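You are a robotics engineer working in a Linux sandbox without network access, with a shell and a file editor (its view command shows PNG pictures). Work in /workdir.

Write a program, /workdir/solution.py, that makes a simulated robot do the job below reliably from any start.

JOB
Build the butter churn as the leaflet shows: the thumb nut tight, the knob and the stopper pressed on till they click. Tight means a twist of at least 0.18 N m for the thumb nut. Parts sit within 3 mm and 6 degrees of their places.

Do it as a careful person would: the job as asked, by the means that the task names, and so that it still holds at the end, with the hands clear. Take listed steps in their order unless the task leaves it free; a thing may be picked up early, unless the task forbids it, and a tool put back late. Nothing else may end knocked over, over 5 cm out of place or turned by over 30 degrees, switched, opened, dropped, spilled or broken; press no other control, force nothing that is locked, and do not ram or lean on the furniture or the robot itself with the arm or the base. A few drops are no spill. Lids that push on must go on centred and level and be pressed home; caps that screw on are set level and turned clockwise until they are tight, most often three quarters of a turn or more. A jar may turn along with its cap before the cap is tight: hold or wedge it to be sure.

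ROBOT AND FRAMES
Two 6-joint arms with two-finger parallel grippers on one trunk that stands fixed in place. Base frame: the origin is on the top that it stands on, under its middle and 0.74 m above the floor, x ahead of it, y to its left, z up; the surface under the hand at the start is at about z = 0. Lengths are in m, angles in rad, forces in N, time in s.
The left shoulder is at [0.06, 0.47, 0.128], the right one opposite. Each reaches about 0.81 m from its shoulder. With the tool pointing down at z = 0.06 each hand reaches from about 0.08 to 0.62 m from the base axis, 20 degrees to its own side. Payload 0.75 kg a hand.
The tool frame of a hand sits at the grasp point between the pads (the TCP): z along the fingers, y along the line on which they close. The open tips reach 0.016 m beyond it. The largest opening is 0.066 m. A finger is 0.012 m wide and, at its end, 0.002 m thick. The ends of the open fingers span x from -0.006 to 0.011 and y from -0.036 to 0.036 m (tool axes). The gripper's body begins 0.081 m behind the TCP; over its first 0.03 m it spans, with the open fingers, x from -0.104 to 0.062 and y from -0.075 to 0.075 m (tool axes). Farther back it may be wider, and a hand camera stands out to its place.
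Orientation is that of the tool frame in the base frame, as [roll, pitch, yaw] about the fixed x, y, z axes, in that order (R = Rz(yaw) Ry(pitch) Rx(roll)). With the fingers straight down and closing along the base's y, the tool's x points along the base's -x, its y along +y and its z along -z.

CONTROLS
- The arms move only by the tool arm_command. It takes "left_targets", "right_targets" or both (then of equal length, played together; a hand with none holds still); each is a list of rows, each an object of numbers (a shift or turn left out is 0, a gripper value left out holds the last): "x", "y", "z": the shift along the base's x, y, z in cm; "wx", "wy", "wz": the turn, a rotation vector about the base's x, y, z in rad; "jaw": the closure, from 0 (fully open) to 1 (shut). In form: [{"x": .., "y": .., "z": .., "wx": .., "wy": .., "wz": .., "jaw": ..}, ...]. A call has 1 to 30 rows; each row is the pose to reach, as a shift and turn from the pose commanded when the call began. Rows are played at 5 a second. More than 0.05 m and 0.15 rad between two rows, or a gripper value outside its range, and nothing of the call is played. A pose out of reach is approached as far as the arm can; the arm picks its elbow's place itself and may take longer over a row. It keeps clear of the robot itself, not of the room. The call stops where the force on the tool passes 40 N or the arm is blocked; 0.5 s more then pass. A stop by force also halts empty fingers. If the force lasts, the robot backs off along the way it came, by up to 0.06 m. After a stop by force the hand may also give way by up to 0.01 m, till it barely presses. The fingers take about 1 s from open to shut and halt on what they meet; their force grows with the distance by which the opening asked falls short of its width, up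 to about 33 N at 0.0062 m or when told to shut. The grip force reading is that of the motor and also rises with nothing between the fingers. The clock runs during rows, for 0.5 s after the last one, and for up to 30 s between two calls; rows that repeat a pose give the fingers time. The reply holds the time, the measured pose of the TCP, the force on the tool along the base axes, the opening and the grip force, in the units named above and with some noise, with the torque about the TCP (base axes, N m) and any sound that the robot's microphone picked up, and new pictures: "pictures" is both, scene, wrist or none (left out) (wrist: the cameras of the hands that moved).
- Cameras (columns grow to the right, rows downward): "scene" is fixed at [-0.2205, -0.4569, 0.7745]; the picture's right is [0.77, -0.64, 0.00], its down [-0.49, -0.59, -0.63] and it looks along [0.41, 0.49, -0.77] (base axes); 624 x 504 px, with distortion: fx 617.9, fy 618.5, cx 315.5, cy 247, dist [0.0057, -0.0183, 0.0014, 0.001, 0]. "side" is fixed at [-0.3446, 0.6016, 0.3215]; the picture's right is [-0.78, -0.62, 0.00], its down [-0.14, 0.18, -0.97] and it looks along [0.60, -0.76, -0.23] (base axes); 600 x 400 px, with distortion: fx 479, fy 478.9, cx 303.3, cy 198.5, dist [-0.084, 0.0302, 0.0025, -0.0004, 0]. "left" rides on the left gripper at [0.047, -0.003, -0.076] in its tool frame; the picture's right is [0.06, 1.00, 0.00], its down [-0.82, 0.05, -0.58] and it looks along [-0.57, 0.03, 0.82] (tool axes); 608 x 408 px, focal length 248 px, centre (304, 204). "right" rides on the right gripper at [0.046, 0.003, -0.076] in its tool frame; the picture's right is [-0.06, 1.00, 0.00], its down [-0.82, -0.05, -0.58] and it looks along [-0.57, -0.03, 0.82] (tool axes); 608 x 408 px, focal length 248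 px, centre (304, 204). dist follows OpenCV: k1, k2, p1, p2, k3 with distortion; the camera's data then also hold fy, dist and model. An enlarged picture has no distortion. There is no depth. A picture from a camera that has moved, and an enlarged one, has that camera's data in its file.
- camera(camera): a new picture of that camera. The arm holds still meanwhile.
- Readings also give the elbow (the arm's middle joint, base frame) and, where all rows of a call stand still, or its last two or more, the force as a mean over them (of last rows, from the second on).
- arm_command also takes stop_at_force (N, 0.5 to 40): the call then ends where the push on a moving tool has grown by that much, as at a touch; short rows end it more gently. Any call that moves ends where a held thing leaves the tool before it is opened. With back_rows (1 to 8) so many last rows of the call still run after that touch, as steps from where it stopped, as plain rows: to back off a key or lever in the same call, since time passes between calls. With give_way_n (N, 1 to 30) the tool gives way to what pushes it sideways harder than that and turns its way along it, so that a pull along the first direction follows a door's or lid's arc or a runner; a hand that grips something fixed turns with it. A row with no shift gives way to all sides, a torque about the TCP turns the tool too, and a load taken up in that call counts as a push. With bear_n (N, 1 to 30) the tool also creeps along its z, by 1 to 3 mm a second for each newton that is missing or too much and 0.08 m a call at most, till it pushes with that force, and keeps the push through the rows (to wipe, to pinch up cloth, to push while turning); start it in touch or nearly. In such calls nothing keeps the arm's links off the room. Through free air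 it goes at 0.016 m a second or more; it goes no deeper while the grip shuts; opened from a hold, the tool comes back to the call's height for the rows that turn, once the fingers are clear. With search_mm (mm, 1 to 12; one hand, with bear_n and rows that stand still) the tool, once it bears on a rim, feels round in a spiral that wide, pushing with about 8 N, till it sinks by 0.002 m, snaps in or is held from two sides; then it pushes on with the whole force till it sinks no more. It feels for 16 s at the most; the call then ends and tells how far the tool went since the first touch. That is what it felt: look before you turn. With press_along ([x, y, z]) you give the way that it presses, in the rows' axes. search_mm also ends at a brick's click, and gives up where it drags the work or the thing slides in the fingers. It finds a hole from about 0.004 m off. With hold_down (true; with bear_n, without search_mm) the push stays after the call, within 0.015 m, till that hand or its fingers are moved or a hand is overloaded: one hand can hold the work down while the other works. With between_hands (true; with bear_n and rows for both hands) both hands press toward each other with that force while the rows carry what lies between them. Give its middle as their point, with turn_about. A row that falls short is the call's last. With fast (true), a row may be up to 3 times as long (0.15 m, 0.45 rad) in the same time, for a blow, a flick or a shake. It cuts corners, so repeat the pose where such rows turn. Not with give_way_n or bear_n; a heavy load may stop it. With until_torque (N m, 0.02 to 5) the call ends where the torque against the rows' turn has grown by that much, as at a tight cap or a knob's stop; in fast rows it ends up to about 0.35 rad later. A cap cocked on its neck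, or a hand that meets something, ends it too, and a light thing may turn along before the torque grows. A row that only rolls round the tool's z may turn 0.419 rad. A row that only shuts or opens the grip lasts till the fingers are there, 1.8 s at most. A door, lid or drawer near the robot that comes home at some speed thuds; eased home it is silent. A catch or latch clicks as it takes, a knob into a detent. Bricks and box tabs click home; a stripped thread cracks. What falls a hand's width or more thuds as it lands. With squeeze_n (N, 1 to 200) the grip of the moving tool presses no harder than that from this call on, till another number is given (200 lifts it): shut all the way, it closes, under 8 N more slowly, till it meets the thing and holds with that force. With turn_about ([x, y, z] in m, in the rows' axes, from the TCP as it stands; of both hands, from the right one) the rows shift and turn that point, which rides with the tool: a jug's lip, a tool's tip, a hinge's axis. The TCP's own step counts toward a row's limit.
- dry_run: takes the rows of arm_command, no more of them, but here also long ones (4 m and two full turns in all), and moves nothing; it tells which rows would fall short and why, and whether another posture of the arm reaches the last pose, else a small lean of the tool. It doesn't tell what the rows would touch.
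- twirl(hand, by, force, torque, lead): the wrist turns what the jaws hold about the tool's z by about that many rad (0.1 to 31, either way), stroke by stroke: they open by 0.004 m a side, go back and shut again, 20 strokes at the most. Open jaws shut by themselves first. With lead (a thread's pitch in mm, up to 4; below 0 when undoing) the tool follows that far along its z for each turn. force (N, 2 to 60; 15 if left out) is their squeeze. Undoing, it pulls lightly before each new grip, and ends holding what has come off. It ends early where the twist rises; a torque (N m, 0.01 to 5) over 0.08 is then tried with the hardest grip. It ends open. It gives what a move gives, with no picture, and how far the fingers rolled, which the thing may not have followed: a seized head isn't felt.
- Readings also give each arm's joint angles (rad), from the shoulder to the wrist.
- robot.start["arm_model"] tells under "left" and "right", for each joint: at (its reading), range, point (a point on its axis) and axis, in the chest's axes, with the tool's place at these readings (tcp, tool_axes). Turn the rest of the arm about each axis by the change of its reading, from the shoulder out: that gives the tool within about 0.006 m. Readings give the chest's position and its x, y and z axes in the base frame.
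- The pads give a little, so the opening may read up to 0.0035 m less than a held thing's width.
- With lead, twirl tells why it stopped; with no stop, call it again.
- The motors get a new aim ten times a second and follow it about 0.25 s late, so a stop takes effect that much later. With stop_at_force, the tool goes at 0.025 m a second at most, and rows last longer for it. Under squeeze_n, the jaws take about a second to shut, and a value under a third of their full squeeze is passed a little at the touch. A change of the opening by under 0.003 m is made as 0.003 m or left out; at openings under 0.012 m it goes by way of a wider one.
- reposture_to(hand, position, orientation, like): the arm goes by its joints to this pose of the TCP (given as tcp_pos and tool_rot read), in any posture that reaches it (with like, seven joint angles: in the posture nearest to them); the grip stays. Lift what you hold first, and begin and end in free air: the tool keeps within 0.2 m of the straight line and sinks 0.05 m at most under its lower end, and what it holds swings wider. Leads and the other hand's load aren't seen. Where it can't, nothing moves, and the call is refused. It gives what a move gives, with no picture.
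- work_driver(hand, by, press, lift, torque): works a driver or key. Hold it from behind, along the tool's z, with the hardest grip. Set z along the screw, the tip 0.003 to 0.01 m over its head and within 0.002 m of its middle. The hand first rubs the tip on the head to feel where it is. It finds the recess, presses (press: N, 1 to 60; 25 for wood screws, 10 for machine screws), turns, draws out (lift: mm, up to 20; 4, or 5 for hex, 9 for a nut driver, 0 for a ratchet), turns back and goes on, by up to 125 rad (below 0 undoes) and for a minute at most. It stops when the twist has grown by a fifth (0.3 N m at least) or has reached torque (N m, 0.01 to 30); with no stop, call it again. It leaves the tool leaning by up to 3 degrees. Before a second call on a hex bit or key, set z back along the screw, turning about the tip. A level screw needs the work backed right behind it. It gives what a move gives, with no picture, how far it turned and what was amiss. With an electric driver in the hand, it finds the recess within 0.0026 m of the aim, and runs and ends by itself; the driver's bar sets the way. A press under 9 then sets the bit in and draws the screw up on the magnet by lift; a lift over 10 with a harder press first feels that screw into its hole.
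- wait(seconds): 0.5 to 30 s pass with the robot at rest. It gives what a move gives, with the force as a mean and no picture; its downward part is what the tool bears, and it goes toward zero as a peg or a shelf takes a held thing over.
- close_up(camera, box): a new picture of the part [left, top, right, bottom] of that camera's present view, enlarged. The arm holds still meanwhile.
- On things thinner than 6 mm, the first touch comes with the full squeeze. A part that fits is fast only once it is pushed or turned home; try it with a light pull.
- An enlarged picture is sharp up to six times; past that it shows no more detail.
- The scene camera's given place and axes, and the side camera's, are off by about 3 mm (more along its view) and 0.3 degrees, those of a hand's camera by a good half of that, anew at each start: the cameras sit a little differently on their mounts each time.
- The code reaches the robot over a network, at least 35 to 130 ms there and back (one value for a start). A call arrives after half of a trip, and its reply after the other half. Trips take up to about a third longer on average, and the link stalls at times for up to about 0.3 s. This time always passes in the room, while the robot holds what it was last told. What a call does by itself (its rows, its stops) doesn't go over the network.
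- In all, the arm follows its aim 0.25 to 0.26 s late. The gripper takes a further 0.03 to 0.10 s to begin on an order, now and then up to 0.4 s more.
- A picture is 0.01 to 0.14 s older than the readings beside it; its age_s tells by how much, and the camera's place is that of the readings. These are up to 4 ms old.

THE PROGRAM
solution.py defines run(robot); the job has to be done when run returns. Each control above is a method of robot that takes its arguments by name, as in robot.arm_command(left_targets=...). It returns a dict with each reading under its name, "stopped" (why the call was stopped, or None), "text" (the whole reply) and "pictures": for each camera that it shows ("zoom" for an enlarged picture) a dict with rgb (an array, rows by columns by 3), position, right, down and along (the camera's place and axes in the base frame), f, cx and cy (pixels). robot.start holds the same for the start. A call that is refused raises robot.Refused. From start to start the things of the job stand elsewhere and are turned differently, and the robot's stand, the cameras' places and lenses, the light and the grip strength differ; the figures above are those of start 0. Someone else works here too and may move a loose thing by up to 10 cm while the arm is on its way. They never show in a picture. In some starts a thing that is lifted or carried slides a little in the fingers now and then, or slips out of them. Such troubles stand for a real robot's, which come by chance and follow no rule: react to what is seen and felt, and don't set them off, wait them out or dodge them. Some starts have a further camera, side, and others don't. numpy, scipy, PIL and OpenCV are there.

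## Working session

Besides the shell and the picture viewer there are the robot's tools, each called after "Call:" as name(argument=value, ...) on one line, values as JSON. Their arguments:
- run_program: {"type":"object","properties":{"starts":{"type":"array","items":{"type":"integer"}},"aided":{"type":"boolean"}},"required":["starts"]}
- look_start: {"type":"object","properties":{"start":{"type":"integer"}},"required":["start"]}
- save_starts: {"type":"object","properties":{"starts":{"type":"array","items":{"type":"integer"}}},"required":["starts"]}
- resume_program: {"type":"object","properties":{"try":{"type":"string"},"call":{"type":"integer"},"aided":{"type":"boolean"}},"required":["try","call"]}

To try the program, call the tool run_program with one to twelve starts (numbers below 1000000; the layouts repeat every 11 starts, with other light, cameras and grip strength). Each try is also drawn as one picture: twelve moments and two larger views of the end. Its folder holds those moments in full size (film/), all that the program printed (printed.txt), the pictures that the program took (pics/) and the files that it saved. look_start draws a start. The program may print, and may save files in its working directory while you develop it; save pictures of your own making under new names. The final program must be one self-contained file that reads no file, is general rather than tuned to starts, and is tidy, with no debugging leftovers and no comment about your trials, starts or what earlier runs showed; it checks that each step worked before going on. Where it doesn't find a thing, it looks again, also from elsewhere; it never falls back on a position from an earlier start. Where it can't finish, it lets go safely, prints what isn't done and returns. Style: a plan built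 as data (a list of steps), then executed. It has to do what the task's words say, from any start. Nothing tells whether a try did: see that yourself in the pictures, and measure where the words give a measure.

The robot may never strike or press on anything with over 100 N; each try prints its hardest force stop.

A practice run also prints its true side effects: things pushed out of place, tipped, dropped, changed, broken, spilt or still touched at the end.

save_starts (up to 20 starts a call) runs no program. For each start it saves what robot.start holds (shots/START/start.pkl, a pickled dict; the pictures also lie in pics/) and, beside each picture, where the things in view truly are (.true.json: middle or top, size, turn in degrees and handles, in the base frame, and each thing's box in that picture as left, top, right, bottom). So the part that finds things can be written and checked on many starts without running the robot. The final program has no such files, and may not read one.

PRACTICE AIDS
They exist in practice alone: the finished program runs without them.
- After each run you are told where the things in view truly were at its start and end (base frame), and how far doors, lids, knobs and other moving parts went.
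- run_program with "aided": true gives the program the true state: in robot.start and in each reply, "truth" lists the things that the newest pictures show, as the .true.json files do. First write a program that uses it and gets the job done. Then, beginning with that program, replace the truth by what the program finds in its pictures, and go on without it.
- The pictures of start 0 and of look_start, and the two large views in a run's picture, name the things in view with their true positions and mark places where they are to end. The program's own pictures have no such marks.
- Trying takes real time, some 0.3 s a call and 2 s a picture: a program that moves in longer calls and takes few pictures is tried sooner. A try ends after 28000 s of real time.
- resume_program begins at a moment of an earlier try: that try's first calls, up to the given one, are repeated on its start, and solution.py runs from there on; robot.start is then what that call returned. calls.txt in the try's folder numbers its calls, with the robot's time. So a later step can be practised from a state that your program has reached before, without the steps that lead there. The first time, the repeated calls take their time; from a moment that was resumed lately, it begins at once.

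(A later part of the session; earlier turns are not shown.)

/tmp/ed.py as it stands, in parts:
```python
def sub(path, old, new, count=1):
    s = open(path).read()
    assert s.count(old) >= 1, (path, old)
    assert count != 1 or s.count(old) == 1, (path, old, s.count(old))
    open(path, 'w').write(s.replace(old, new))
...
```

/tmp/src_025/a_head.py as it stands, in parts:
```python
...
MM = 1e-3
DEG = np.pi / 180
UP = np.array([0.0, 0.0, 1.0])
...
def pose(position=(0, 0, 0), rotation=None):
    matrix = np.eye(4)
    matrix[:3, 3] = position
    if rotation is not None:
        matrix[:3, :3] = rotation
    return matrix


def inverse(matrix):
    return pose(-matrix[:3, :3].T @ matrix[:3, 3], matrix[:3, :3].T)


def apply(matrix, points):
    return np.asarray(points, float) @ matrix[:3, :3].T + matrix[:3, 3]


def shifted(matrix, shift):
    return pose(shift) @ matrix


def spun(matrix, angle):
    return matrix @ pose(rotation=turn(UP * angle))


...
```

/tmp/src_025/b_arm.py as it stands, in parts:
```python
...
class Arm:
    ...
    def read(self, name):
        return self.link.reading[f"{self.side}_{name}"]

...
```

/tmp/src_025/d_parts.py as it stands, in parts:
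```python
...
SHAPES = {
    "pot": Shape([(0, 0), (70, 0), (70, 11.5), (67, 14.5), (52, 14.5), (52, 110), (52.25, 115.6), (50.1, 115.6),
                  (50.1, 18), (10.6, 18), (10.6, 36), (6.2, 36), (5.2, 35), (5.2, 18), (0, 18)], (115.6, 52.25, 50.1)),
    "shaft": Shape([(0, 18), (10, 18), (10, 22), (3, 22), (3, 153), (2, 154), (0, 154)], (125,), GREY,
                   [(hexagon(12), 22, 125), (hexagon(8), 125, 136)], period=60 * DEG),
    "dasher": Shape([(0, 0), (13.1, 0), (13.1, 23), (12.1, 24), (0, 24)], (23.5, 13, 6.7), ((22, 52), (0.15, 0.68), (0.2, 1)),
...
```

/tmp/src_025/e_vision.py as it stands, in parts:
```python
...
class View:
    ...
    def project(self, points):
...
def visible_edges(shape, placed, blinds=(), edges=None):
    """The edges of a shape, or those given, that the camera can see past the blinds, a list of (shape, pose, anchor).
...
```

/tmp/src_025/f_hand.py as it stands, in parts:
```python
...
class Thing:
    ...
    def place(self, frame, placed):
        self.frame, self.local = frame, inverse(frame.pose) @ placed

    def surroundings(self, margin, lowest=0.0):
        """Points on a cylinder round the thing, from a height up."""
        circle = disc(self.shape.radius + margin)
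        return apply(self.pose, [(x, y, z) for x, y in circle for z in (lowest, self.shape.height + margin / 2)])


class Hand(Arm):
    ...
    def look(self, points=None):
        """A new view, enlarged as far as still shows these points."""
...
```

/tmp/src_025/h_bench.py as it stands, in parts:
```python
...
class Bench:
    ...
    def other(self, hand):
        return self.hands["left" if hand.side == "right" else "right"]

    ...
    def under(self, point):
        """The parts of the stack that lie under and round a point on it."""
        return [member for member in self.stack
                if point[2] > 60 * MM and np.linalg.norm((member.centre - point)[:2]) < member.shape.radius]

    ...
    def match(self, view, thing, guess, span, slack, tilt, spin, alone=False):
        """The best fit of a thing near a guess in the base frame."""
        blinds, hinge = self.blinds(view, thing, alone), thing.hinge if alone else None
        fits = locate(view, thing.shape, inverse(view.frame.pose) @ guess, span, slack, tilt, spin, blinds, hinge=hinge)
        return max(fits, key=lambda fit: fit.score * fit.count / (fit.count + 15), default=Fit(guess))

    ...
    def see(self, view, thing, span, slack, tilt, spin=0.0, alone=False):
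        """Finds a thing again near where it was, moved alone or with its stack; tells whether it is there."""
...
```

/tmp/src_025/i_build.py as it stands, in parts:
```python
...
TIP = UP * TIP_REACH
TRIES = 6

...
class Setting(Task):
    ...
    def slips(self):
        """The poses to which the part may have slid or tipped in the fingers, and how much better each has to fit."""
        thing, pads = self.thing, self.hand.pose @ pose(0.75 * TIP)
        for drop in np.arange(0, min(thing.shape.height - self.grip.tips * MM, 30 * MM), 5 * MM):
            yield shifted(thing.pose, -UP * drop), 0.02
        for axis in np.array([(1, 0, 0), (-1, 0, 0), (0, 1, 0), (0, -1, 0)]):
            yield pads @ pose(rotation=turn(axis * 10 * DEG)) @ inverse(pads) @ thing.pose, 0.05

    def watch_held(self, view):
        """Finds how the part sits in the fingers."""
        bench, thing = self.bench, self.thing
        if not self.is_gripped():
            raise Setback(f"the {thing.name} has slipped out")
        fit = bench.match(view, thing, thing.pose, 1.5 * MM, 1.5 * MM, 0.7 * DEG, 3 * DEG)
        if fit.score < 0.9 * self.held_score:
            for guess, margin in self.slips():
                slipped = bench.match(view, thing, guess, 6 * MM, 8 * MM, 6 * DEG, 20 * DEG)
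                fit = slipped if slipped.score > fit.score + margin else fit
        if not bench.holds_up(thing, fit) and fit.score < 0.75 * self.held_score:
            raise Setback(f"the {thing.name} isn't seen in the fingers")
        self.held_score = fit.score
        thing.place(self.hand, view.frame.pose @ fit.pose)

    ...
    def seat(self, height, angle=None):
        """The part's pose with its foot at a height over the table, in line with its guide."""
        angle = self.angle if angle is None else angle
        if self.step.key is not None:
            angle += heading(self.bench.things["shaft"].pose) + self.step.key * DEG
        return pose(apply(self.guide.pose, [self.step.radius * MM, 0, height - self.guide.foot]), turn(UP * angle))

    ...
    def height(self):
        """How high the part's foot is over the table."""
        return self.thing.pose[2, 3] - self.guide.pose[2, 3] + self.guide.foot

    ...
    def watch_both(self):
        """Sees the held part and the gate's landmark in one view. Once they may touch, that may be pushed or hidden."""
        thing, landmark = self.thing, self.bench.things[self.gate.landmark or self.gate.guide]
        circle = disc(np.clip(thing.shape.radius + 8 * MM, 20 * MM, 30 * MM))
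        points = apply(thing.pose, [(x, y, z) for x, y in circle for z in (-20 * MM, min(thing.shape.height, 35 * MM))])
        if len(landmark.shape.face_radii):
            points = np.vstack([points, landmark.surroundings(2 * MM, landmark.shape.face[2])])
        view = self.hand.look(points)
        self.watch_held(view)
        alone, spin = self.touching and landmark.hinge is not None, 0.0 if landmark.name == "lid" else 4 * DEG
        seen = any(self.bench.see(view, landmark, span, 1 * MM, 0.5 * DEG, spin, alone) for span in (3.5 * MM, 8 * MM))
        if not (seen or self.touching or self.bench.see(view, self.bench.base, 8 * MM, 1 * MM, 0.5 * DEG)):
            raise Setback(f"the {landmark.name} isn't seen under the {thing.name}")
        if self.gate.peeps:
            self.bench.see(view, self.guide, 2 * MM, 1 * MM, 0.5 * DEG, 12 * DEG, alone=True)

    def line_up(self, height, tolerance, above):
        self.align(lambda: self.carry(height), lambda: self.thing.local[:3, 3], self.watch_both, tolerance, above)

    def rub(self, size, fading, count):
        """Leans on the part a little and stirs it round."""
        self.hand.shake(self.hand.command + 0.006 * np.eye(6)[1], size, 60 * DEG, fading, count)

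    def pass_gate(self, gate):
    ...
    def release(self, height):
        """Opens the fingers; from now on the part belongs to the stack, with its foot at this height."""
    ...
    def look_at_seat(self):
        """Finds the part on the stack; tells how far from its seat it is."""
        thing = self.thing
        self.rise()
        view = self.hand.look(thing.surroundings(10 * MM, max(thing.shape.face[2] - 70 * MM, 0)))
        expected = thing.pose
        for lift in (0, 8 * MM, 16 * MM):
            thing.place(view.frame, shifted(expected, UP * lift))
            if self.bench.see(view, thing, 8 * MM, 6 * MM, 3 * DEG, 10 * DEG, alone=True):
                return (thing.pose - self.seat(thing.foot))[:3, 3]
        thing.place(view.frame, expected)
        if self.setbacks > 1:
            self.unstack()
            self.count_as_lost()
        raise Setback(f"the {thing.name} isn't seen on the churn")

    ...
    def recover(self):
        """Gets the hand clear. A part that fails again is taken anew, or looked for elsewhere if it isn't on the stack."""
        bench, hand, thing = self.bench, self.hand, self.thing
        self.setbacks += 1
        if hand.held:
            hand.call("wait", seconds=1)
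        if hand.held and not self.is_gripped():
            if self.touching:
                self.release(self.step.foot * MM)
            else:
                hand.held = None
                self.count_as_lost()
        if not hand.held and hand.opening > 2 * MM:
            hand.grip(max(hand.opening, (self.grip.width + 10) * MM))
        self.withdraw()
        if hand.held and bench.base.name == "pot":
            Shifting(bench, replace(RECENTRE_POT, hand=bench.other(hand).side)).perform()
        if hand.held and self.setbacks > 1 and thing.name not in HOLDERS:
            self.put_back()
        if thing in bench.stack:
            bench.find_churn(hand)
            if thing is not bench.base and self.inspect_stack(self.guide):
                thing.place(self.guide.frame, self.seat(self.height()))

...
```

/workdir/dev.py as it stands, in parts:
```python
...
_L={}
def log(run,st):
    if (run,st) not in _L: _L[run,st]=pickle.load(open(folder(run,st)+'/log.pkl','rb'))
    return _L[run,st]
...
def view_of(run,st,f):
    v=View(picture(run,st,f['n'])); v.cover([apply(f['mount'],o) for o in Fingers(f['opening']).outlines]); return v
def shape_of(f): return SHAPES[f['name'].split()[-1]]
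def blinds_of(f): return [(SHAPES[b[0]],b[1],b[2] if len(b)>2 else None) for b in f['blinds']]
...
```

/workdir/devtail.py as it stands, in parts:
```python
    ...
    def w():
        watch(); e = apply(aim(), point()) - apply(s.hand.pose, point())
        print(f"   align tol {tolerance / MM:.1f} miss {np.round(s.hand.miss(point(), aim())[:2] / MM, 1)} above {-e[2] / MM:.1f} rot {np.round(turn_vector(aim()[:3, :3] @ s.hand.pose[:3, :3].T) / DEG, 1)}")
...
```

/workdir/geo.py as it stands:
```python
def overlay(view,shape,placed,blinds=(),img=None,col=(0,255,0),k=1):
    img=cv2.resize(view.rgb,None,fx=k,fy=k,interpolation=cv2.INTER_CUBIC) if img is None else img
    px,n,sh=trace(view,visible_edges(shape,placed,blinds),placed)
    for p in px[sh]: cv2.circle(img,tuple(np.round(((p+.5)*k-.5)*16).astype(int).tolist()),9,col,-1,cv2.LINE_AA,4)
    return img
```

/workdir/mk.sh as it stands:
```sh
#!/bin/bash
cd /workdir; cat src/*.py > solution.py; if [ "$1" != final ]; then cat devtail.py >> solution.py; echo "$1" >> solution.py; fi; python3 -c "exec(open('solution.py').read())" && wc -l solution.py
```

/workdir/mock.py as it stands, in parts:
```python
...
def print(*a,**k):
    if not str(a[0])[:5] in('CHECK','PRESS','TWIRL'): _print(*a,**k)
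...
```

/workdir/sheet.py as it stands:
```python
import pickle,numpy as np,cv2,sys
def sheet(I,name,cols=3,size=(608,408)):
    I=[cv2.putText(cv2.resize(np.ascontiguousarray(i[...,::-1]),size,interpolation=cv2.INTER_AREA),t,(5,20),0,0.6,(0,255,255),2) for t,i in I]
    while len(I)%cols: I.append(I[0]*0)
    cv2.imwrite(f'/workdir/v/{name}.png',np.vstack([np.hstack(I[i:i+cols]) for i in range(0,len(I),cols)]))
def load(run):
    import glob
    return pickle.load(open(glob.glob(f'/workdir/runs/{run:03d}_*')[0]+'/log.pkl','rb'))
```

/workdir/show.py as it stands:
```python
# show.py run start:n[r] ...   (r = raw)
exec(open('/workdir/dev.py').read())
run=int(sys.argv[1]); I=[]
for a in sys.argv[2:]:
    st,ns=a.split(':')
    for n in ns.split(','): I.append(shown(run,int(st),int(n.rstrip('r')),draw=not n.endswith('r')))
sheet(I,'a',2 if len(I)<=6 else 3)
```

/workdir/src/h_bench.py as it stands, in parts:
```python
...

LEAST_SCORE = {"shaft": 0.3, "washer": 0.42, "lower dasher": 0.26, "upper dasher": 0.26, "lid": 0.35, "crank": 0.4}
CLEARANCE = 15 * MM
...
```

```bash
cd /workdir && awk '/== knob/{p=1} p' runs/025_start700/debug.txt | sed -n 65,125p | grep -v "s6 0.[0-4]" | cut -c1-150; python3 show.py 25 700:783,787,803,806,812,817,820,824,824r 2>&1 | tail -2
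```

```text
    dip 15.0 -> 9.4 dq [-1 21  2  2  1  0]
    RUB sank 0.3
     #806 held knob s2 0.53/173 d [-0.1  0.   0.3] err [-12  10  -2] tilt 5/2.2
     #806 lid s4 0.70/210 d [0.2 0.3 0.1] err [-13   8  -2] tilt 0/0.1 yaw 7
     #806 crank s2 0.61/175 d [ 1.4 -0.5  0. ] err [-9  6  3] tilt 2/0.1 yaw 2
    trim [-0.1 -0.3] -> [-0.1 -0.3] in 0
     #808 held knob s2 0.56/173 d [ 0.1 -0.1 -0.1] err [-13  11  -2] tilt 3/0.8
     #808 lid s4 0.71/206 d [-0.4 -0.  -0.2] err [-14   8  -2] tilt 0/0.0 yaw 7
     #808 crank s2 0.61/187 d [ 0.1 -0.5  0.3] err [-8  5  4] tilt 1/0.2 yaw 2
   align tol 0.8 miss [-0.5 -0.1] above 4.0 rot [ 0.8  0.  -0.3]
    dip 15.0 -> 9.8 dq [-2 19  5  0 -7  3]
    RUB sank 2.5
     #811 held knob s2 0.12/170 NO d [1.3 0.7 0.3] err [-12  11  -3] tilt 18/1.8
     #811 held knob s6 0.68/190 d [-0.3 -0.3 -0.1] err [-13  10  -2] tilt 18/17.5
     #811 lid s4 0.71/185 d [0.2 0.4 0.1] err [-13   8  -2] tilt 0/0.2 yaw 10
     #811 crank s2 0.64/177 d [ 1.6 -0.3  0.1] err [-7  6  4] tilt 2/0.1 yaw 1
    dip 1.9 -> -0.0 dq [1 0 0 0 0 1]
    dip 1.9 -> 3.3 dq [ 0  5  4  0 -2  0]
    trim [ 0.9 -1.1] -> [ 0.2 -0.2] in 1
     #816 held knob s2 0.63/191 d [ 0.1 -0.  -0.1] err [-13  10  -2] tilt 1/0.2
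     #816 lid s4 0.62/123 d [-0.5 -0.3 -0.2] err [-14   7  -2] tilt 0/0.1 yaw 10
     #816 crank s2 0.56/248 d [-0.4 -0.5 -0.2] err [-8  4  3] tilt 1/0.1 yaw 2
   align tol 0.8 miss [-0.4 -0.8] above 0.7 rot [ 0.2 -0.  -0.1]
    dip -3.3 -> -3.8 dq [ 1 -9  0 -1  6 -1]
    trim [0.1 0.3] -> [0.1 0.3] in 0
     #818 held knob s2 0.66/192 d [-0.  0.  0.] err [-13  10  -2] tilt 1/0.2
     #818 lid s4 0.62/125 d [-0.1 -0.1 -0.1] err [-14   7  -3] tilt 0/0.0 yaw 10
     #818 crank s2 0.62/255 d [-0.3  0.1 -0. ] err [-8  4  3] tilt 1/0.1 yaw 2
   align tol 0.8 miss [-0.3  0.4] above 4.9 rot [ 0.1  0.1 -0.1]
    dip 15.9 -> 10.7 dq [ 3 27 -3 -6  5  7]
    RUB sank 1.7
     #821 held knob s2 0.37/182 NO d [-0.6  0.3  1.8] err [-14  10   0] tilt 6/2.0
     #821 held knob s6 0.60/184 d [ 1.2 -0.2  0.2] err [-12   9  -2] tilt 6/5.2
     #821 held knob s6 0.60/183 d [ 1.2 -0.2  5.2] err [-12   9  -2] tilt 6/5.2
     #821 held knob s6 0.59/185 d [ 0.9 -2.9  0.6] err [-12   9  -2] tilt 6/5.2
     #821 held knob s6 0.61/185 d [1.4 2.5 0.3] err [-12   9  -2] tilt 6/5.2
     #821 held knob s6 0.59/184 d [-1.5  0.  -0.7] err [-12   9  -2] tilt 6/5.2
     #821 lid s4 0.60/118 d [ 0.2 -0.5  0.3] err [-14   8  -2] tilt 0/0.1 yaw 10
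     #821 crank s2 0.60/223 d [-0.4  0.6 -0.3] err [-8  5  3] tilt 2/0.2 yaw 1
   GATE knob/crank passed by 6.6 lat 2.4 in 31 calls
   #822 SOUND thud
     #824 knob s8 0.13/323 NO d [-5.1 -2.  -1.6] err [-72  17 169] tilt 88/1.3
     #824 knob s8 0.14/266 NO d [ 6.9  6.6 -0.6] err [-60  26 178] tilt 88/2.5
     #824 knob s8 0.25/229 NO d [ 5.7 10.  -0.1] err [-61  30 186] tilt 88/1.8
SETBACK knob #824: the knob isn't seen on the churn
     #830 lid s4 0.64/373 d [-0.2 -0.1 -1.7] err [-14   8  -3] tilt 0/0.4 yaw 13
     #831 lid s25 0.64/375 d [-0.  -0.1 -0. ] err [-14   8  -3] tilt 0/0.3 yaw 10
     #831 lid s2 0.64/376 d [-0.  0.  0.] err [-14   8  -3] tilt 0/0.4 yaw 10
     #832 crank s3 0.57/210 d [-0.2 -0.4  1.2] err [-13   9   0] tilt 1/0.8 yaw 2
  File "<string>", line 13, in picture
ValueError: 812 is not in list
```

```bash
cd /workdir && python3 show.py 25 700:776,777,783,795,803,808,811,818,821 2>&1 | tail -2; python3 - <<'E'
exec(open('/workdir/dev.py').read())
for e in log(25,700)['log']:
    if 775<=e['n']<=824 and e['name'] in('camera','close_up'):
        T={t['name']:t for t in e['r'].get('truth',[])}
        if 'black knob' in T and 'red crank' in T:
            c=T['red crank']; k=T['black knob']; a=c['yaw']*DEG
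            pin=np.array(c['centre'])[:2]+0.028*np.array([np.cos(a),np.sin(a)])
            print(e['n'],'knob',k['centre'],k['tilt'],'pin',np.round(pin,4),'crank',c['centre'],c['yaw'],c['tilt'],'lid',T.get('churn lid',{}).get('centre'))
E
```

```text
776 knob [0.284, -0.093, 0.212] 4 pin [ 0.259 -0.089] crank [0.236, -0.073, 0.156] -35.0 1 lid [0.215, -0.057, 0.122]
777 knob [0.284, -0.093, 0.212] 4 pin [ 0.259 -0.089] crank [0.236, -0.073, 0.156] -35.0 1 lid [0.215, -0.057, 0.122]
783 knob [0.261, -0.09, 0.203] 4 pin [ 0.259 -0.089] crank [0.236, -0.073, 0.156] -35.0 1 lid [0.215, -0.057, 0.122]
787 knob [0.26, -0.091, 0.203] 8 pin [ 0.259 -0.089] crank [0.236, -0.073, 0.156] -35.0 1 lid [0.215, -0.057, 0.122]
790 knob [0.261, -0.092, 0.202] 8 pin [ 0.259 -0.089] crank [0.236, -0.073, 0.156] -35.0 1 lid [0.215, -0.057, 0.122]
795 knob [0.263, -0.093, 0.193] 8 pin [ 0.259 -0.089] crank [0.236, -0.073, 0.156] -35.0 1 lid [0.215, -0.057, 0.122]
798 knob [0.269, -0.093, 0.184] 5 pin [ 0.261 -0.09 ] crank [0.238, -0.074, 0.156] -34.0 2 lid [0.215, -0.059, 0.122]
803 knob [0.264, -0.093, 0.194] 4 pin [ 0.261 -0.09 ] crank [0.238, -0.074, 0.156] -34.0 2 lid [0.215, -0.059, 0.122]
806 knob [0.266, -0.091, 0.184] 5 pin [ 0.263 -0.088] crank [0.239, -0.073, 0.156] -33.0 2 lid [0.215, -0.059, 0.122]
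808 knob [0.267, -0.093, 0.194] 3 pin [ 0.262 -0.088] crank [0.238, -0.073, 0.156] -33.0 1 lid [0.215, -0.059, 0.122]
811 knob [0.273, -0.091, 0.183] 18 pin [ 0.263 -0.088] crank [0.239, -0.073, 0.156] -32.0 2 lid [0.215, -0.058, 0.122]
816 knob [0.269, -0.091, 0.191] 1 pin [ 0.263 -0.087] crank [0.239, -0.072, 0.156] -32.0 1 lid [0.215, -0.058, 0.122]
818 knob [0.268, -0.093, 0.195] 1 pin [ 0.263 -0.087] crank [0.239, -0.072, 0.156] -32.0 1 lid [0.215, -0.058, 0.122]
821 knob [0.271, -0.092, 0.183] 6 pin [ 0.263 -0.087] crank [0.239, -0.073, 0.156] -31.0 2 lid [0.215, -0.059, 0.122]
824 knob [0.322, -0.101, 0.011] 88 pin [ 0.262 -0.087] crank [0.238, -0.073, 0.156] -31.0 1 lid [0.215, -0.059, 0.122]
```

View /workdir/v/a.png

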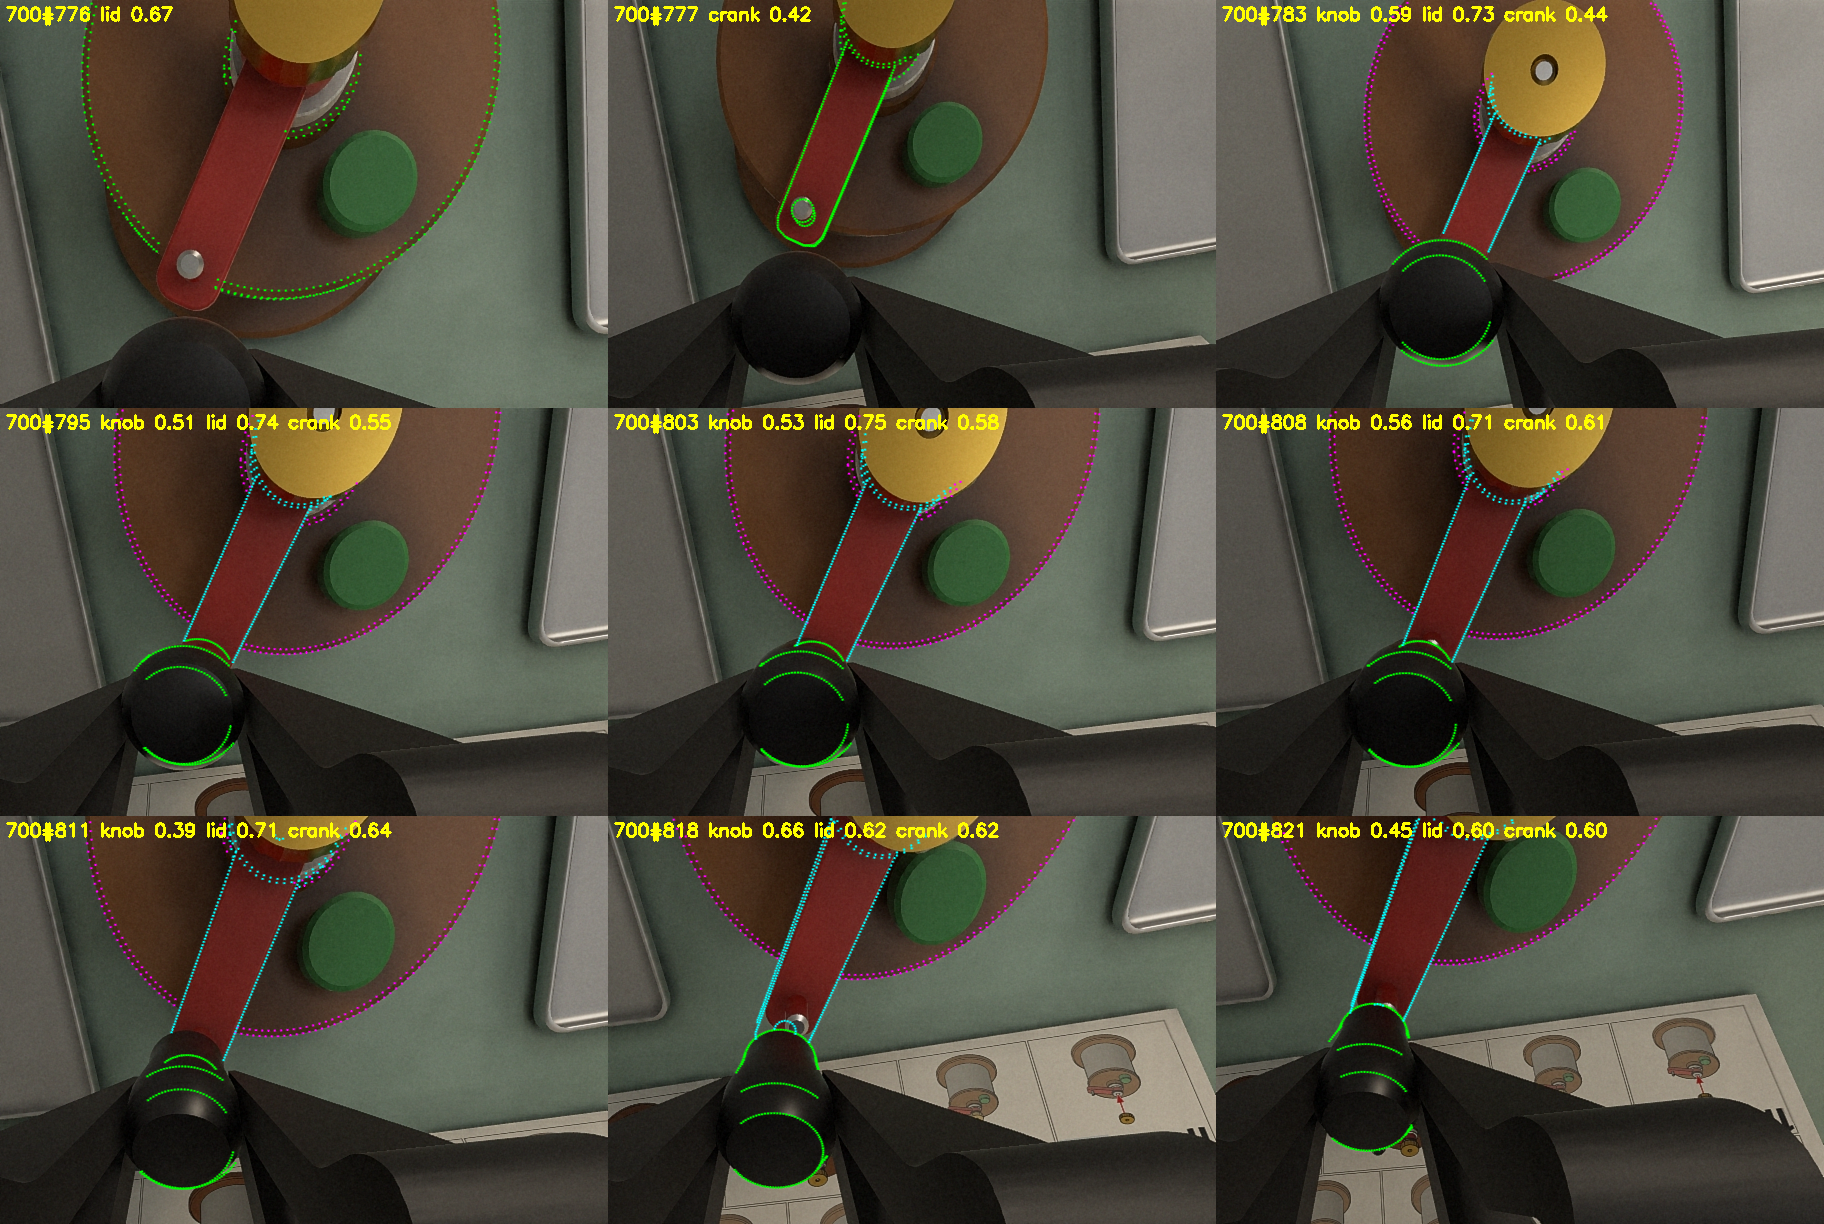

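```bash
cd /workdir && cat > pin1.py <<'E'
exec(open('/workdir/dev.py').read())
import re
for run in map(int,sys.argv[1:]):
  for d in sorted(glob.glob(f'runs/{run:03d}_start*')):
    st=int(d.split('start')[1]); txt=open(d+'/debug.txt').read()
    F=[f for f in log(run,st)['fits'] if f['step']=='knob']
    out=[]; lid=None
    for f in F:
        if f['name']=='lid' and f['count']: lid=f['cam']@f['pose']
        if f['name']=='crank' and f['count'] and lid is not None:
            W=f['cam']@f['pose']; u=W[:3,0]; pin=apply(W,[.055,0,.0235]); c=apply(lid,[0,0,.015])
            out.append(f"{np.linalg.norm((pin-c)[:2])/MM:.1f}/{(pin-c)[2]/MM:.0f}({f['score']*100:.0f})")
    g=re.findall(r'GATE knob/crank passed by (\S+) lat (\S+) in (\d+)',txt)
    print(run,st,g,' '.join(out[:6]))
    _L.clear()
E
python3 pin1.py 23 24 25 | cut -c1-170
```

```text
23 500 [('12.9', '1.3', '9')] 56.5/48(44) 58.1/47(48) 58.1/48(47) 58.4/48(51) 58.3/49(56) 58.7/49(51)
23 501 [('11.5', '2.2', '18')] 56.8/48(46) 54.8/48(47) 55.0/49(56) 54.9/49(55) 55.2/50(56) 55.0/50(57)
23 502 [('12.5', '1.7', '6')] 56.3/48(48) 55.3/48(40) 54.5/48(45) 54.3/49(48)
23 503 [('12.3', '1.4', '8')] 56.5/48(49) 56.2/48(46) 55.7/48(51) 55.0/48(54)
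23 504 [('15.1', '1.5', '17')] 56.2/48(46) 55.0/47(53) 54.5/47(55) 54.2/48(53) 54.7/48(41) 57.7/48(53)
23 505 [('14.6', '1.9', '8')] 56.8/49(55) 55.1/48(57) 55.7/49(54) 55.1/49(55) 54.5/49(61) 54.4/49(69)
23 506 [('11.0', '1.5', '9')] 56.1/48(42) 55.7/47(50) 54.3/48(51) 55.5/48(47) 55.8/48(49) 56.8/49(41)
23 507 [('15.5', '0.4', '7')] 56.4/49(44) 55.5/48(55) 55.4/49(59) 55.6/49(59)
23 508 [('10.1', '0.4', '9')] 56.7/48(54) 56.5/48(55) 55.4/49(59) 55.9/49(60) 55.4/49(61) 55.9/49(57)
23 509 [('10.6', '0.6', '9')] 56.6/47(39) 56.6/47(42) 57.5/47(37) 57.4/47(38) 57.4/47(36) 56.3/46(46)
23 510 [('15.4', '0.7', '9')] 56.2/48(46) 56.0/47(57) 54.9/48(54) 54.9/48(58) 55.1/48(62)
23 511 [('11.3', '0.8', '7')] 56.9/48(40) 58.1/48(48) 59.1/48(44) 58.6/48(46)
24 600 [('13.1', '1.0', '9')] 56.0/46(53) 55.9/47(50) 55.4/47(54) 55.3/47(51) 54.4/47(61)
24 601 [('10.9', '1.3', '7')] 56.7/47(51) 57.9/48(43) 58.1/48(44) 58.1/49(47) 58.6/49(50)
24 602 [('10.8', '0.9', '10')] 56.3/47(45) 57.8/47(32) 55.6/47(33) 57.5/47(36) 57.3/46(42)
24 603 [('15.6', '4.7', '39')] 56.5/48(49) 58.5/48(46) 58.7/48(49) 58.6/49(50) 60.0/49(54) 59.6/50(49)
24 604 [] 
24 605 [('12.3', '0.8', '6')] 56.6/46(46) 57.5/47(49) 57.5/47(50) 57.3/47(50) 57.4/47(50)
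24 606 [('13.3', '1.3', '7')] 56.6/49(48) 56.6/48(56) 56.6/49(57) 56.6/49(62) 56.3/49(55)
24 607 [('11.0', '1.1', '7')] 56.7/48(45) 58.0/48(49) 58.5/49(50) 59.2/49(51)
24 608 [('12.3', '0.5', '7')] 56.5/48(39) 56.4/46(47) 57.4/46(40) 57.8/47(35) 57.4/46(48)
24 609 [('13.7', '1.8', '11')] 57.0/48(45) 58.3/47(52) 58.6/48(53) 58.6/48(51) 58.7/49(53) 59.2/49(56)
24 610 [('9.6', '1.0', '5')] 56.3/48(42) 58.1/48(46) 58.3/49(50) 58.1/49(51) 58.7/49(49)
24 611 [('15.3', '1.5', '12')] 56.7/48(54) 55.6/48(54) 55.2/48(60) 55.0/49(61) 57.1/48(54) 57.7/48(60)
25 700 [('6.6', '2.4', '31')] 56.3/48(42) 55.0/48(44) 56.7/49(44) 58.7/50(50) 58.8/50(55) 59.1/50(58)
25 701 [('11.4', '1.2', '10')] 56.7/47(44) 58.1/47(48) 59.3/48(43) 58.2/49(48) 58.3/49(49) 58.9/50(46)
25 702 [('11.7', '0.1', '7')] 57.3/47(42) 56.4/48(40) 56.4/49(45) 55.1/49(50) 55.3/50(54) 55.5/50(54)
25 703 [('8.8', '0.5', '6')] 56.8/47(45) 57.9/48(33) 57.6/47(37) 56.8/47(37)
25 704 [('8.8', '0.5', '8')] 56.4/48(39) 56.8/47(40) 56.5/46(38) 56.6/46(38) 57.0/46(45) 57.7/46(41)
25 705 [] 
25 706 [('9.8', '1.8', '5')] 56.3/49(42) 57.9/48(48) 57.9/48(47) 56.4/48(47)
25 707 [('12.5', '0.6', '7')] 56.7/48(46) 56.2/48(39) 55.7/47(37) 57.6/47(43)
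25 708 [('12.1', '1.7', '12')] 56.7/48(36) 57.0/47(47) 58.2/48(39) 56.2/48(40) 56.2/49(46) 58.2/48(45)
25 709 [('12.1', '0.2', '13')] 56.6/46(43) 58.0/46(45) 58.3/47(48) 58.9/47(50) 58.2/47(44) 58.2/47(47)
25 710 [('9.3', '0.9', '6')] 56.6/48(42) 58.2/48(45) 58.1/48(50) 58.3/48(48) 58.5/48(46)
25 711 [('10.7', '0.4', '10')] 56.2/48(58) 55.6/48(53) 55.3/48(57) 55.6/49(56) 56.0/49(58)
```

```bash
cd /workdir && cat > scores.py <<'E'
exec(open('/workdir/dev.py').read())
import re,collections
S=collections.defaultdict(list)
for run in range(21,26):
  for d in sorted(glob.glob(f'runs/{run:03d}_start*')):
    step=''
    for l in open(d+'/debug.txt'):
        if l.startswith('== '): step=l[3:].split(' #')[0].split()[-1]
        m=re.match(r'\s+#(\d+) (held )?([a-z ]+) s(\d+) (\S+)/(\d+)( NO)? d \[.*?\] err \[(.*?)\] tilt \S+( yaw (\S+))?',l)
        if m and not m[2]:
            e=np.array(m[8].split(),float); good=np.abs(e).max()<16 and abs(float(m[10] or 0))<10
            name=m[3].split()[-1]
            S[name,step if step not in('left','right') else 'survey',good].append(float(m[5]))
for k in sorted(S):
    a=np.array(S[k]); print(k,len(a),np.round(np.percentile(a,[0,2,10,50] if k[2] else [50,90,100]),2))
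E
python3 scores.py
```

```text
('bush', 'bush', np.False_) 2 [0.05 0.05 0.05]
('bush', 'bush', True) 280 [0.58 0.59 0.66 0.74]
('bush', 'survey', np.False_) 4 [0.18 0.19 0.19]
('bush', 'survey', True) 72 [0.53 0.55 0.58 0.64]
('crank', 'crank', True) 276 [0.44 0.51 0.57 0.68]
('crank', 'knob', False) 1 [0.26 0.26 0.26]
('crank', 'knob', True) 294 [0.23 0.33 0.4  0.5 ]
('crank', 'nut', True) 3 [0.65 0.65 0.66 0.69]
('crank', 'survey', True) 87 [0.38 0.4  0.55 0.6 ]
('dasher', 'dasher', np.False_) 16 [0.4  0.44 0.46]
('dasher', 'dasher', True) 581 [0.2  0.38 0.43 0.48]
('dasher', 'survey', np.False_) 21 [0.11 0.14 0.46]
('dasher', 'survey', True) 146 [0.37 0.42 0.43 0.47]
('knob', 'knob', np.False_) 12 [0.14 0.16 0.25]
('knob', 'knob', True) 265 [0.46 0.62 0.7  0.8 ]
('knob', 'survey', np.False_) 97 [0.2  0.23 0.32]
('knob', 'survey', True) 85 [0.14 0.17 0.66 0.74]
('lid', 'bush', False) 83 [0.68 0.75 0.85]
('lid', 'bush', True) 220 [0.21 0.27 0.53 0.63]
('lid', 'crank', True) 102 [0.56 0.61 0.66 0.76]
('lid', 'knob', False) 56 [0.64 0.74 0.83]
('lid', 'knob', True) 305 [0.42 0.55 0.65 0.75]
('lid', 'lid', np.False_) 8 [0.58 0.68 0.69]
('lid', 'lid', True) 286 [0.49 0.51 0.54 0.6 ]
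('lid', 'nut', False) 59 [0.61 0.76 0.89]
('lid', 'nut', True) 2144 [0.31 0.5  0.56 0.64]
('lid', 'stopper', np.False_) 96 [0.68 0.73 0.81]
('lid', 'stopper', True) 306 [0.5  0.54 0.58 0.67]
('lid', 'survey', np.False_) 50 [0.7  0.78 0.81]
('lid', 'survey', True) 88 [0.47 0.55 0.61 0.72]
('lid', 'washer', True) 296 [0.51 0.54 0.59 0.69]
('nut', 'nut', True) 1890 [0.26 0.64 0.69 0.77]
('nut', 'survey', True) 69 [0.7  0.7  0.71 0.74]
('pot', 'dasher', np.False_) 10 [0.94 0.95 0.95]
('pot', 'dasher', True) 226 [0.68 0.7  0.74 0.83]
('pot', 'lid', np.False_) 2 [0.7 0.7 0.7]
('pot', 'lid', True) 112 [0.63 0.63 0.65 0.72]
('pot', 'shaft', np.False_) 1 [0.72 0.72 0.72]
('pot', 'shaft', True) 347 [0.62 0.66 0.68 0.74]
('pot', 'spacer', True) 114 [0.8  0.85 0.86 0.92]
('pot', 'survey', np.False_) 11 [0.75 0.78 0.8 ]
('pot', 'survey', True) 157 [0.62 0.63 0.67 0.74]
('shaft', 'bush', False) 2 [0.22 0.22 0.22]
('shaft', 'bush', True) 258 [0.26 0.28 0.55 0.63]
('shaft', 'crank', False) 5 [0.59 0.68 0.74]
('shaft', 'crank', True) 254 [0.36 0.47 0.54 0.64]
('shaft', 'dasher', np.False_) 58 [0.58 0.67 0.74]
('shaft', 'dasher', True) 662 [0.31 0.41 0.46 0.59]
('shaft', 'lid', np.False_) 42 [0.57 0.63 0.68]
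('shaft', 'lid', True) 455 [0.18 0.43 0.49 0.58]
('shaft', 'nut', False) 32 [0.68 0.75 0.82]
('shaft', 'nut', True) 25 [0.57 0.57 0.59 0.68]
('shaft', 'shaft', True) 311 [0.37 0.4  0.44 0.58]
('shaft', 'spacer', True) 251 [0.41 0.44 0.48 0.54]
('shaft', 'survey', np.False_) 42 [0.16 0.24 0.55]
('shaft', 'survey', True) 101 [0.39 0.41 0.44 0.52]
('shaft', 'washer', False) 104 [0.73 0.84 0.91]
('shaft', 'washer', True) 139 [0.47 0.52 0.57 0.73]
('spacer', 'spacer', np.False_) 2 [0.02 0.03 0.03]
('spacer', 'spacer', True) 288 [0.62 0.66 0.71 0.77]
('spacer', 'survey', True) 76 [0.55 0.59 0.61 0.68]
('stopper', 'stopper', np.False_) 8 [0.75 0.82 0.83]
('stopper', 'stopper', True) 272 [0.59 0.69 0.76 0.83]
('stopper', 'survey', True) 91 [0.74 0.76 0.79 0.84]
('washer', 'survey', np.False_) 25 [0.14 0.21 0.26]
('washer', 'survey', True) 69 [0.53 0.55 0.57 0.64]
('washer', 'washer', True) 272 [0.54 0.62 0.66 0.73]
```

```bash
cd /workdir && python3 - <<'E'
exec(open('/workdir/dev.py').read())
I=[]
for st,n in ((700,777),(704,691)):
    f=[f for f in log(25,st)['fits'] if f['n']==n][0]; v=view_of(25,st,f)
    c=v.project(apply(f['pose'],[.04,0,.012])); x,y=int(c[0]),int(c[1])
    raw=cv2.resize(v.rgb,None,fx=3,fy=3,interpolation=cv2.INTER_CUBIC); ov=raw.copy()
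    e=visible_edges(SHAPES['crank'],f['pose'],blinds_of(f))
    for p in v.project(apply(f['pose'],e[:,:3])): cv2.circle(ov,tuple(np.int32((p+.5)*3)),1,(0,255,0),-1)
    for im in(raw,ov): I.append(np.clip(im[max(y-110,0)*3:(y+60)*3,(x-55)*3:(x+65)*3]*1.5,0,255).astype(np.uint8))
h=min(i.shape[0] for i in I); cv2.imwrite('v/a.png',np.hstack([i[:h] for i in I])[...,::-1])
E
```

```text
(no output)
```

View /workdir/v/a.png

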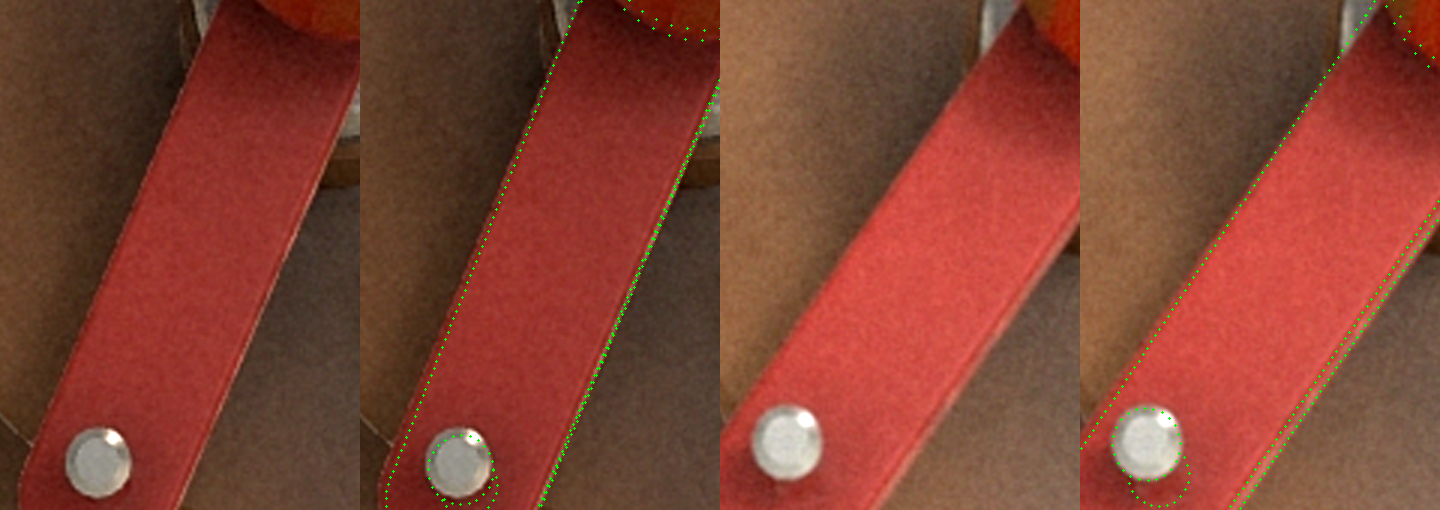

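```bash
cd /workdir && cat > held2.py <<'E'
exec(open('/workdir/dev.py').read())
import collections
R=collections.defaultdict(list)
for run in range(21,26):
  for d in sorted(glob.glob(f'runs/{run:03d}_start*')):
    st=int(d.split('start')[1]); G=collections.defaultdict(list)
    for f in log(run,st)['fits']:
        if f['held'] and f['truth']: G[f['n']].append(f)
    for n,g in G.items():
        if len(g)<5: continue
        W=[f['cam']@f['pose'] for f in g]; prev=g[0]['cam']@g[0]['guess']
        sh=shape_of(g[0]); mid=[apply(w,[0.027*(g[0]['name']=='crank'),0,sh.height/2]) for w in W]
        t=min(g[0]['truth'],key=lambda t:np.linalg.norm(mid[0]-t['centre']))
        tilt=np.array([np.arccos(min(w[2,2],1))/DEG for w in W]); sc=np.array([f['score'] for f in g])
        ch=np.array([np.arccos(min(w[:3,2]@prev[:3,2],1)) for w in W])
        old=0
        for i in range(1,len(g)):
            if sc[i]>sc[old]+(.05 if i>=len(g)-4 else .02): old=i
        first=np.arange(len(g))>0
        picks=[0,old]+[int(np.argmax(sc-.02*first-k*ch)) for k in(0,.2,.4,.6)]
        R[g[0]['name'].split()[-1]].append([abs(tilt[i]-t['tilt']) for i in picks])
    _L.clear()
for k,a in R.items():
    a=np.array(a); print(k,len(a),'mean',a.mean(0).round(2),'>4deg',(a>4).sum(0))
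E
python3 held2.py
```

```text
shaft 121 mean [0.37 0.38 0.38 0.38 0.38 0.38] >4deg [0 0 0 0 0 0]
crank 125 mean [2.2  1.19 1.59 1.1  1.03 1.15] >4deg [25  9 17  6  3  4]
knob 101 mean [2.16 1.48 1.47 1.45 1.67 1.84] >4deg [8 2 0 0 1 2]
dasher 169 mean [0.44 0.32 0.32 0.32 0.32 0.32] >4deg [2 0 0 0 0 0]
spacer 49 mean [0.49 0.53 0.46 0.54 0.53 0.5 ] >4deg [0 1 0 1 1 0]
lid 68 mean [0.84 0.54 0.48 0.48 0.48 0.5 ] >4deg [5 0 0 0 0 0]
bush 106 mean [0.43 0.56 0.66 0.57 0.49 0.49] >4deg [0 0 0 0 0 0]
stopper 68 mean [0.34 0.38 0.38 0.37 0.36 0.36] >4deg [0 0 0 0 0 0]
washer 100 mean [0.47 0.42 0.42 0.42 0.47 0.47] >4deg [1 0 0 0 1 1]
nut 66 mean [0.54 0.49 0.49 0.5  0.5  0.51] >4deg [0 0 0 0 0 0]
```

```bash
cd /workdir && python3 - <<'E'
exec(open('/tmp/ed.py').read())
sub(H,'"lid": 0.35, "crank": 0.4}','"lid": 0.35, "crank": 0.3}')
sub(B,'''        """The poses to which the part may have slid or tipped in the fingers, and how much better each has to fit."""''',
      '''        """The poses to which the part may have slid or tipped in the fingers."""''')
sub(B,'yield shifted(thing.pose, -UP * drop), 0.02','yield shifted(thing.pose, -UP * drop)')
sub(B,'@ inverse(pads) @ thing.pose, 0.05','@ inverse(pads) @ thing.pose')
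sub(B,'''        """Finds how the part sits in the fingers."""
''','''        """Finds how the part sits in the fingers. The more it seems to have tipped, the better that has to fit."""
''')
sub(B,'''        fit = bench.match(view, thing, thing.pose, 1.5 * MM, 1.5 * MM, 0.7 * DEG, 3 * DEG)
        if fit.score < 0.9 * self.held_score:
            for guess, margin in self.slips():
                slipped = bench.match(view, thing, guess, 6 * MM, 8 * MM, 6 * DEG, 20 * DEG)
                fit = slipped if slipped.score > fit.score + margin else fit
''','''        fit = bench.match(view, thing, thing.pose, 1.5 * MM, 1.5 * MM, 0.7 * DEG, 3 * DEG)
        if fit.score < 0.9 * self.held_score:
            axis = (inverse(view.frame.pose) @ thing.pose)[:3, 2]
            fits = [bench.match(view, thing, guess, 6 * MM, 8 * MM, 6 * DEG, 20 * DEG) for guess in self.slips()]
            fit = max([fit] + fits, key=lambda other: other.score - 0.02 * (other is not fit) - 0.3 * np.linalg.norm(other.pose[:3, 2] - axis))
''')
sub(B,'''        if self.gate.peeps:
            self.bench.see(view, self.guide, 2 * MM, 1 * MM, 0.5 * DEG, 12 * DEG, alone=True)
''','''        if self.gate.peeps:
            self.watch_guide(view)

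    def watch_guide(self, view):
        """Finds what peeps out of the guide. With the seat off its axis, that only tells how it has turned."""
        guide, known = self.guide, self.guide.pose
        if self.bench.see(view, guide, 2 * MM, 1 * MM, 0.5 * DEG, 12 * DEG, alone=True) and self.step.radius:
            x, y, _ = apply(inverse(known), self.seat(self.gate.height * MM)[:3, 3])
            guide.place(view.frame, spun(known, np.arctan2(y, x)))
''')
sub(B,'''        view = self.hand.look(thing.surroundings(10 * MM, max(thing.shape.face[2] - 70 * MM, 0)))
        expected = thing.pose
        for lift in (0, 8 * MM, 16 * MM):
            thing.place(view.frame, shifted(expected, UP * lift))
            if self.bench.see(view, thing, 8 * MM, 6 * MM, 3 * DEG, 10 * DEG, alone=True):
                return (thing.pose - self.seat(thing.foot))[:3, 3]
        thing.place(view.frame, expected)
''','''        expected, to_gate = thing.pose, self.step.gates[0].height * MM - self.height()
        for lift in [0, 8 * MM, 16 * MM] + [to_gate] * int(to_gate > 20 * MM):
            thing.place(thing.frame, shifted(expected, UP * lift))
            view = self.hand.look(thing.surroundings(10 * MM, max(thing.shape.face[2] - 70 * MM, 0)))
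            if self.bench.see(view, thing, 8 * MM, 6 * MM, 3 * DEG, 30 * DEG if lift else 10 * DEG, alone=True):
                return (thing.pose - self.seat(thing.foot))[:3, 3]
        thing.place(thing.frame, expected)
''')
sub(B,'''            if self.touching:
                self.release(self.step.foot * MM)
''','''            if self.touching or bench.under(thing.centre):
                self.release(self.step.foot * MM)
''')
sub(B,'TRIES = 6','TRIES = 8')
E
grep -n "self.setbacks" src/i_build.py
```

```text
133:        self.angle = self.held_score = self.setbacks = 0
196:        hand.held, self.held_score, self.touching, self.setbacks = thing, 1.0, False, 0
383:        if self.setbacks > 1:
431:        self.setbacks += 1
445:        if hand.held and self.setbacks > 1 and thing.name not in HOLDERS:
```

```bash
cd /workdir && timeout 500 python3 mock.py 2 7 2>&1 | cut -c1-400 | tail -4; ./mk.sh "" ; rm -rf /tmp/src_026; cp -r src /tmp/src_026
```

```text
2 12: shaft -30/0/0>0|lower d 25/18/0>60|spacer -60/18/0>0|upper d 25/18/0>60|lid -45/20/0>80 h30|bush -0/18/0>0|stopper 20/18/0>40|crank -80/18/5>-50 h-60|washer -0/18/0>0|nut -40/0/0>0|knob -20/18/0>-5|clock 360 pics 132 cpu 10
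7 12: shaft 27/0/0>0|lower d 30/18/0>60|spacer -60/18/0>3|upper d 30/12/0>60|lid -40/20/0>80 h30|bush 0/18/0>3|stopper 0/18/0>45|crank -73/18/5>-40 h-60|washer 0/18/0>3|nut -40/0/0>-0|knob -20/18/0>-2|clock 349 pics 130 cpu 10
2035 solution.py
```

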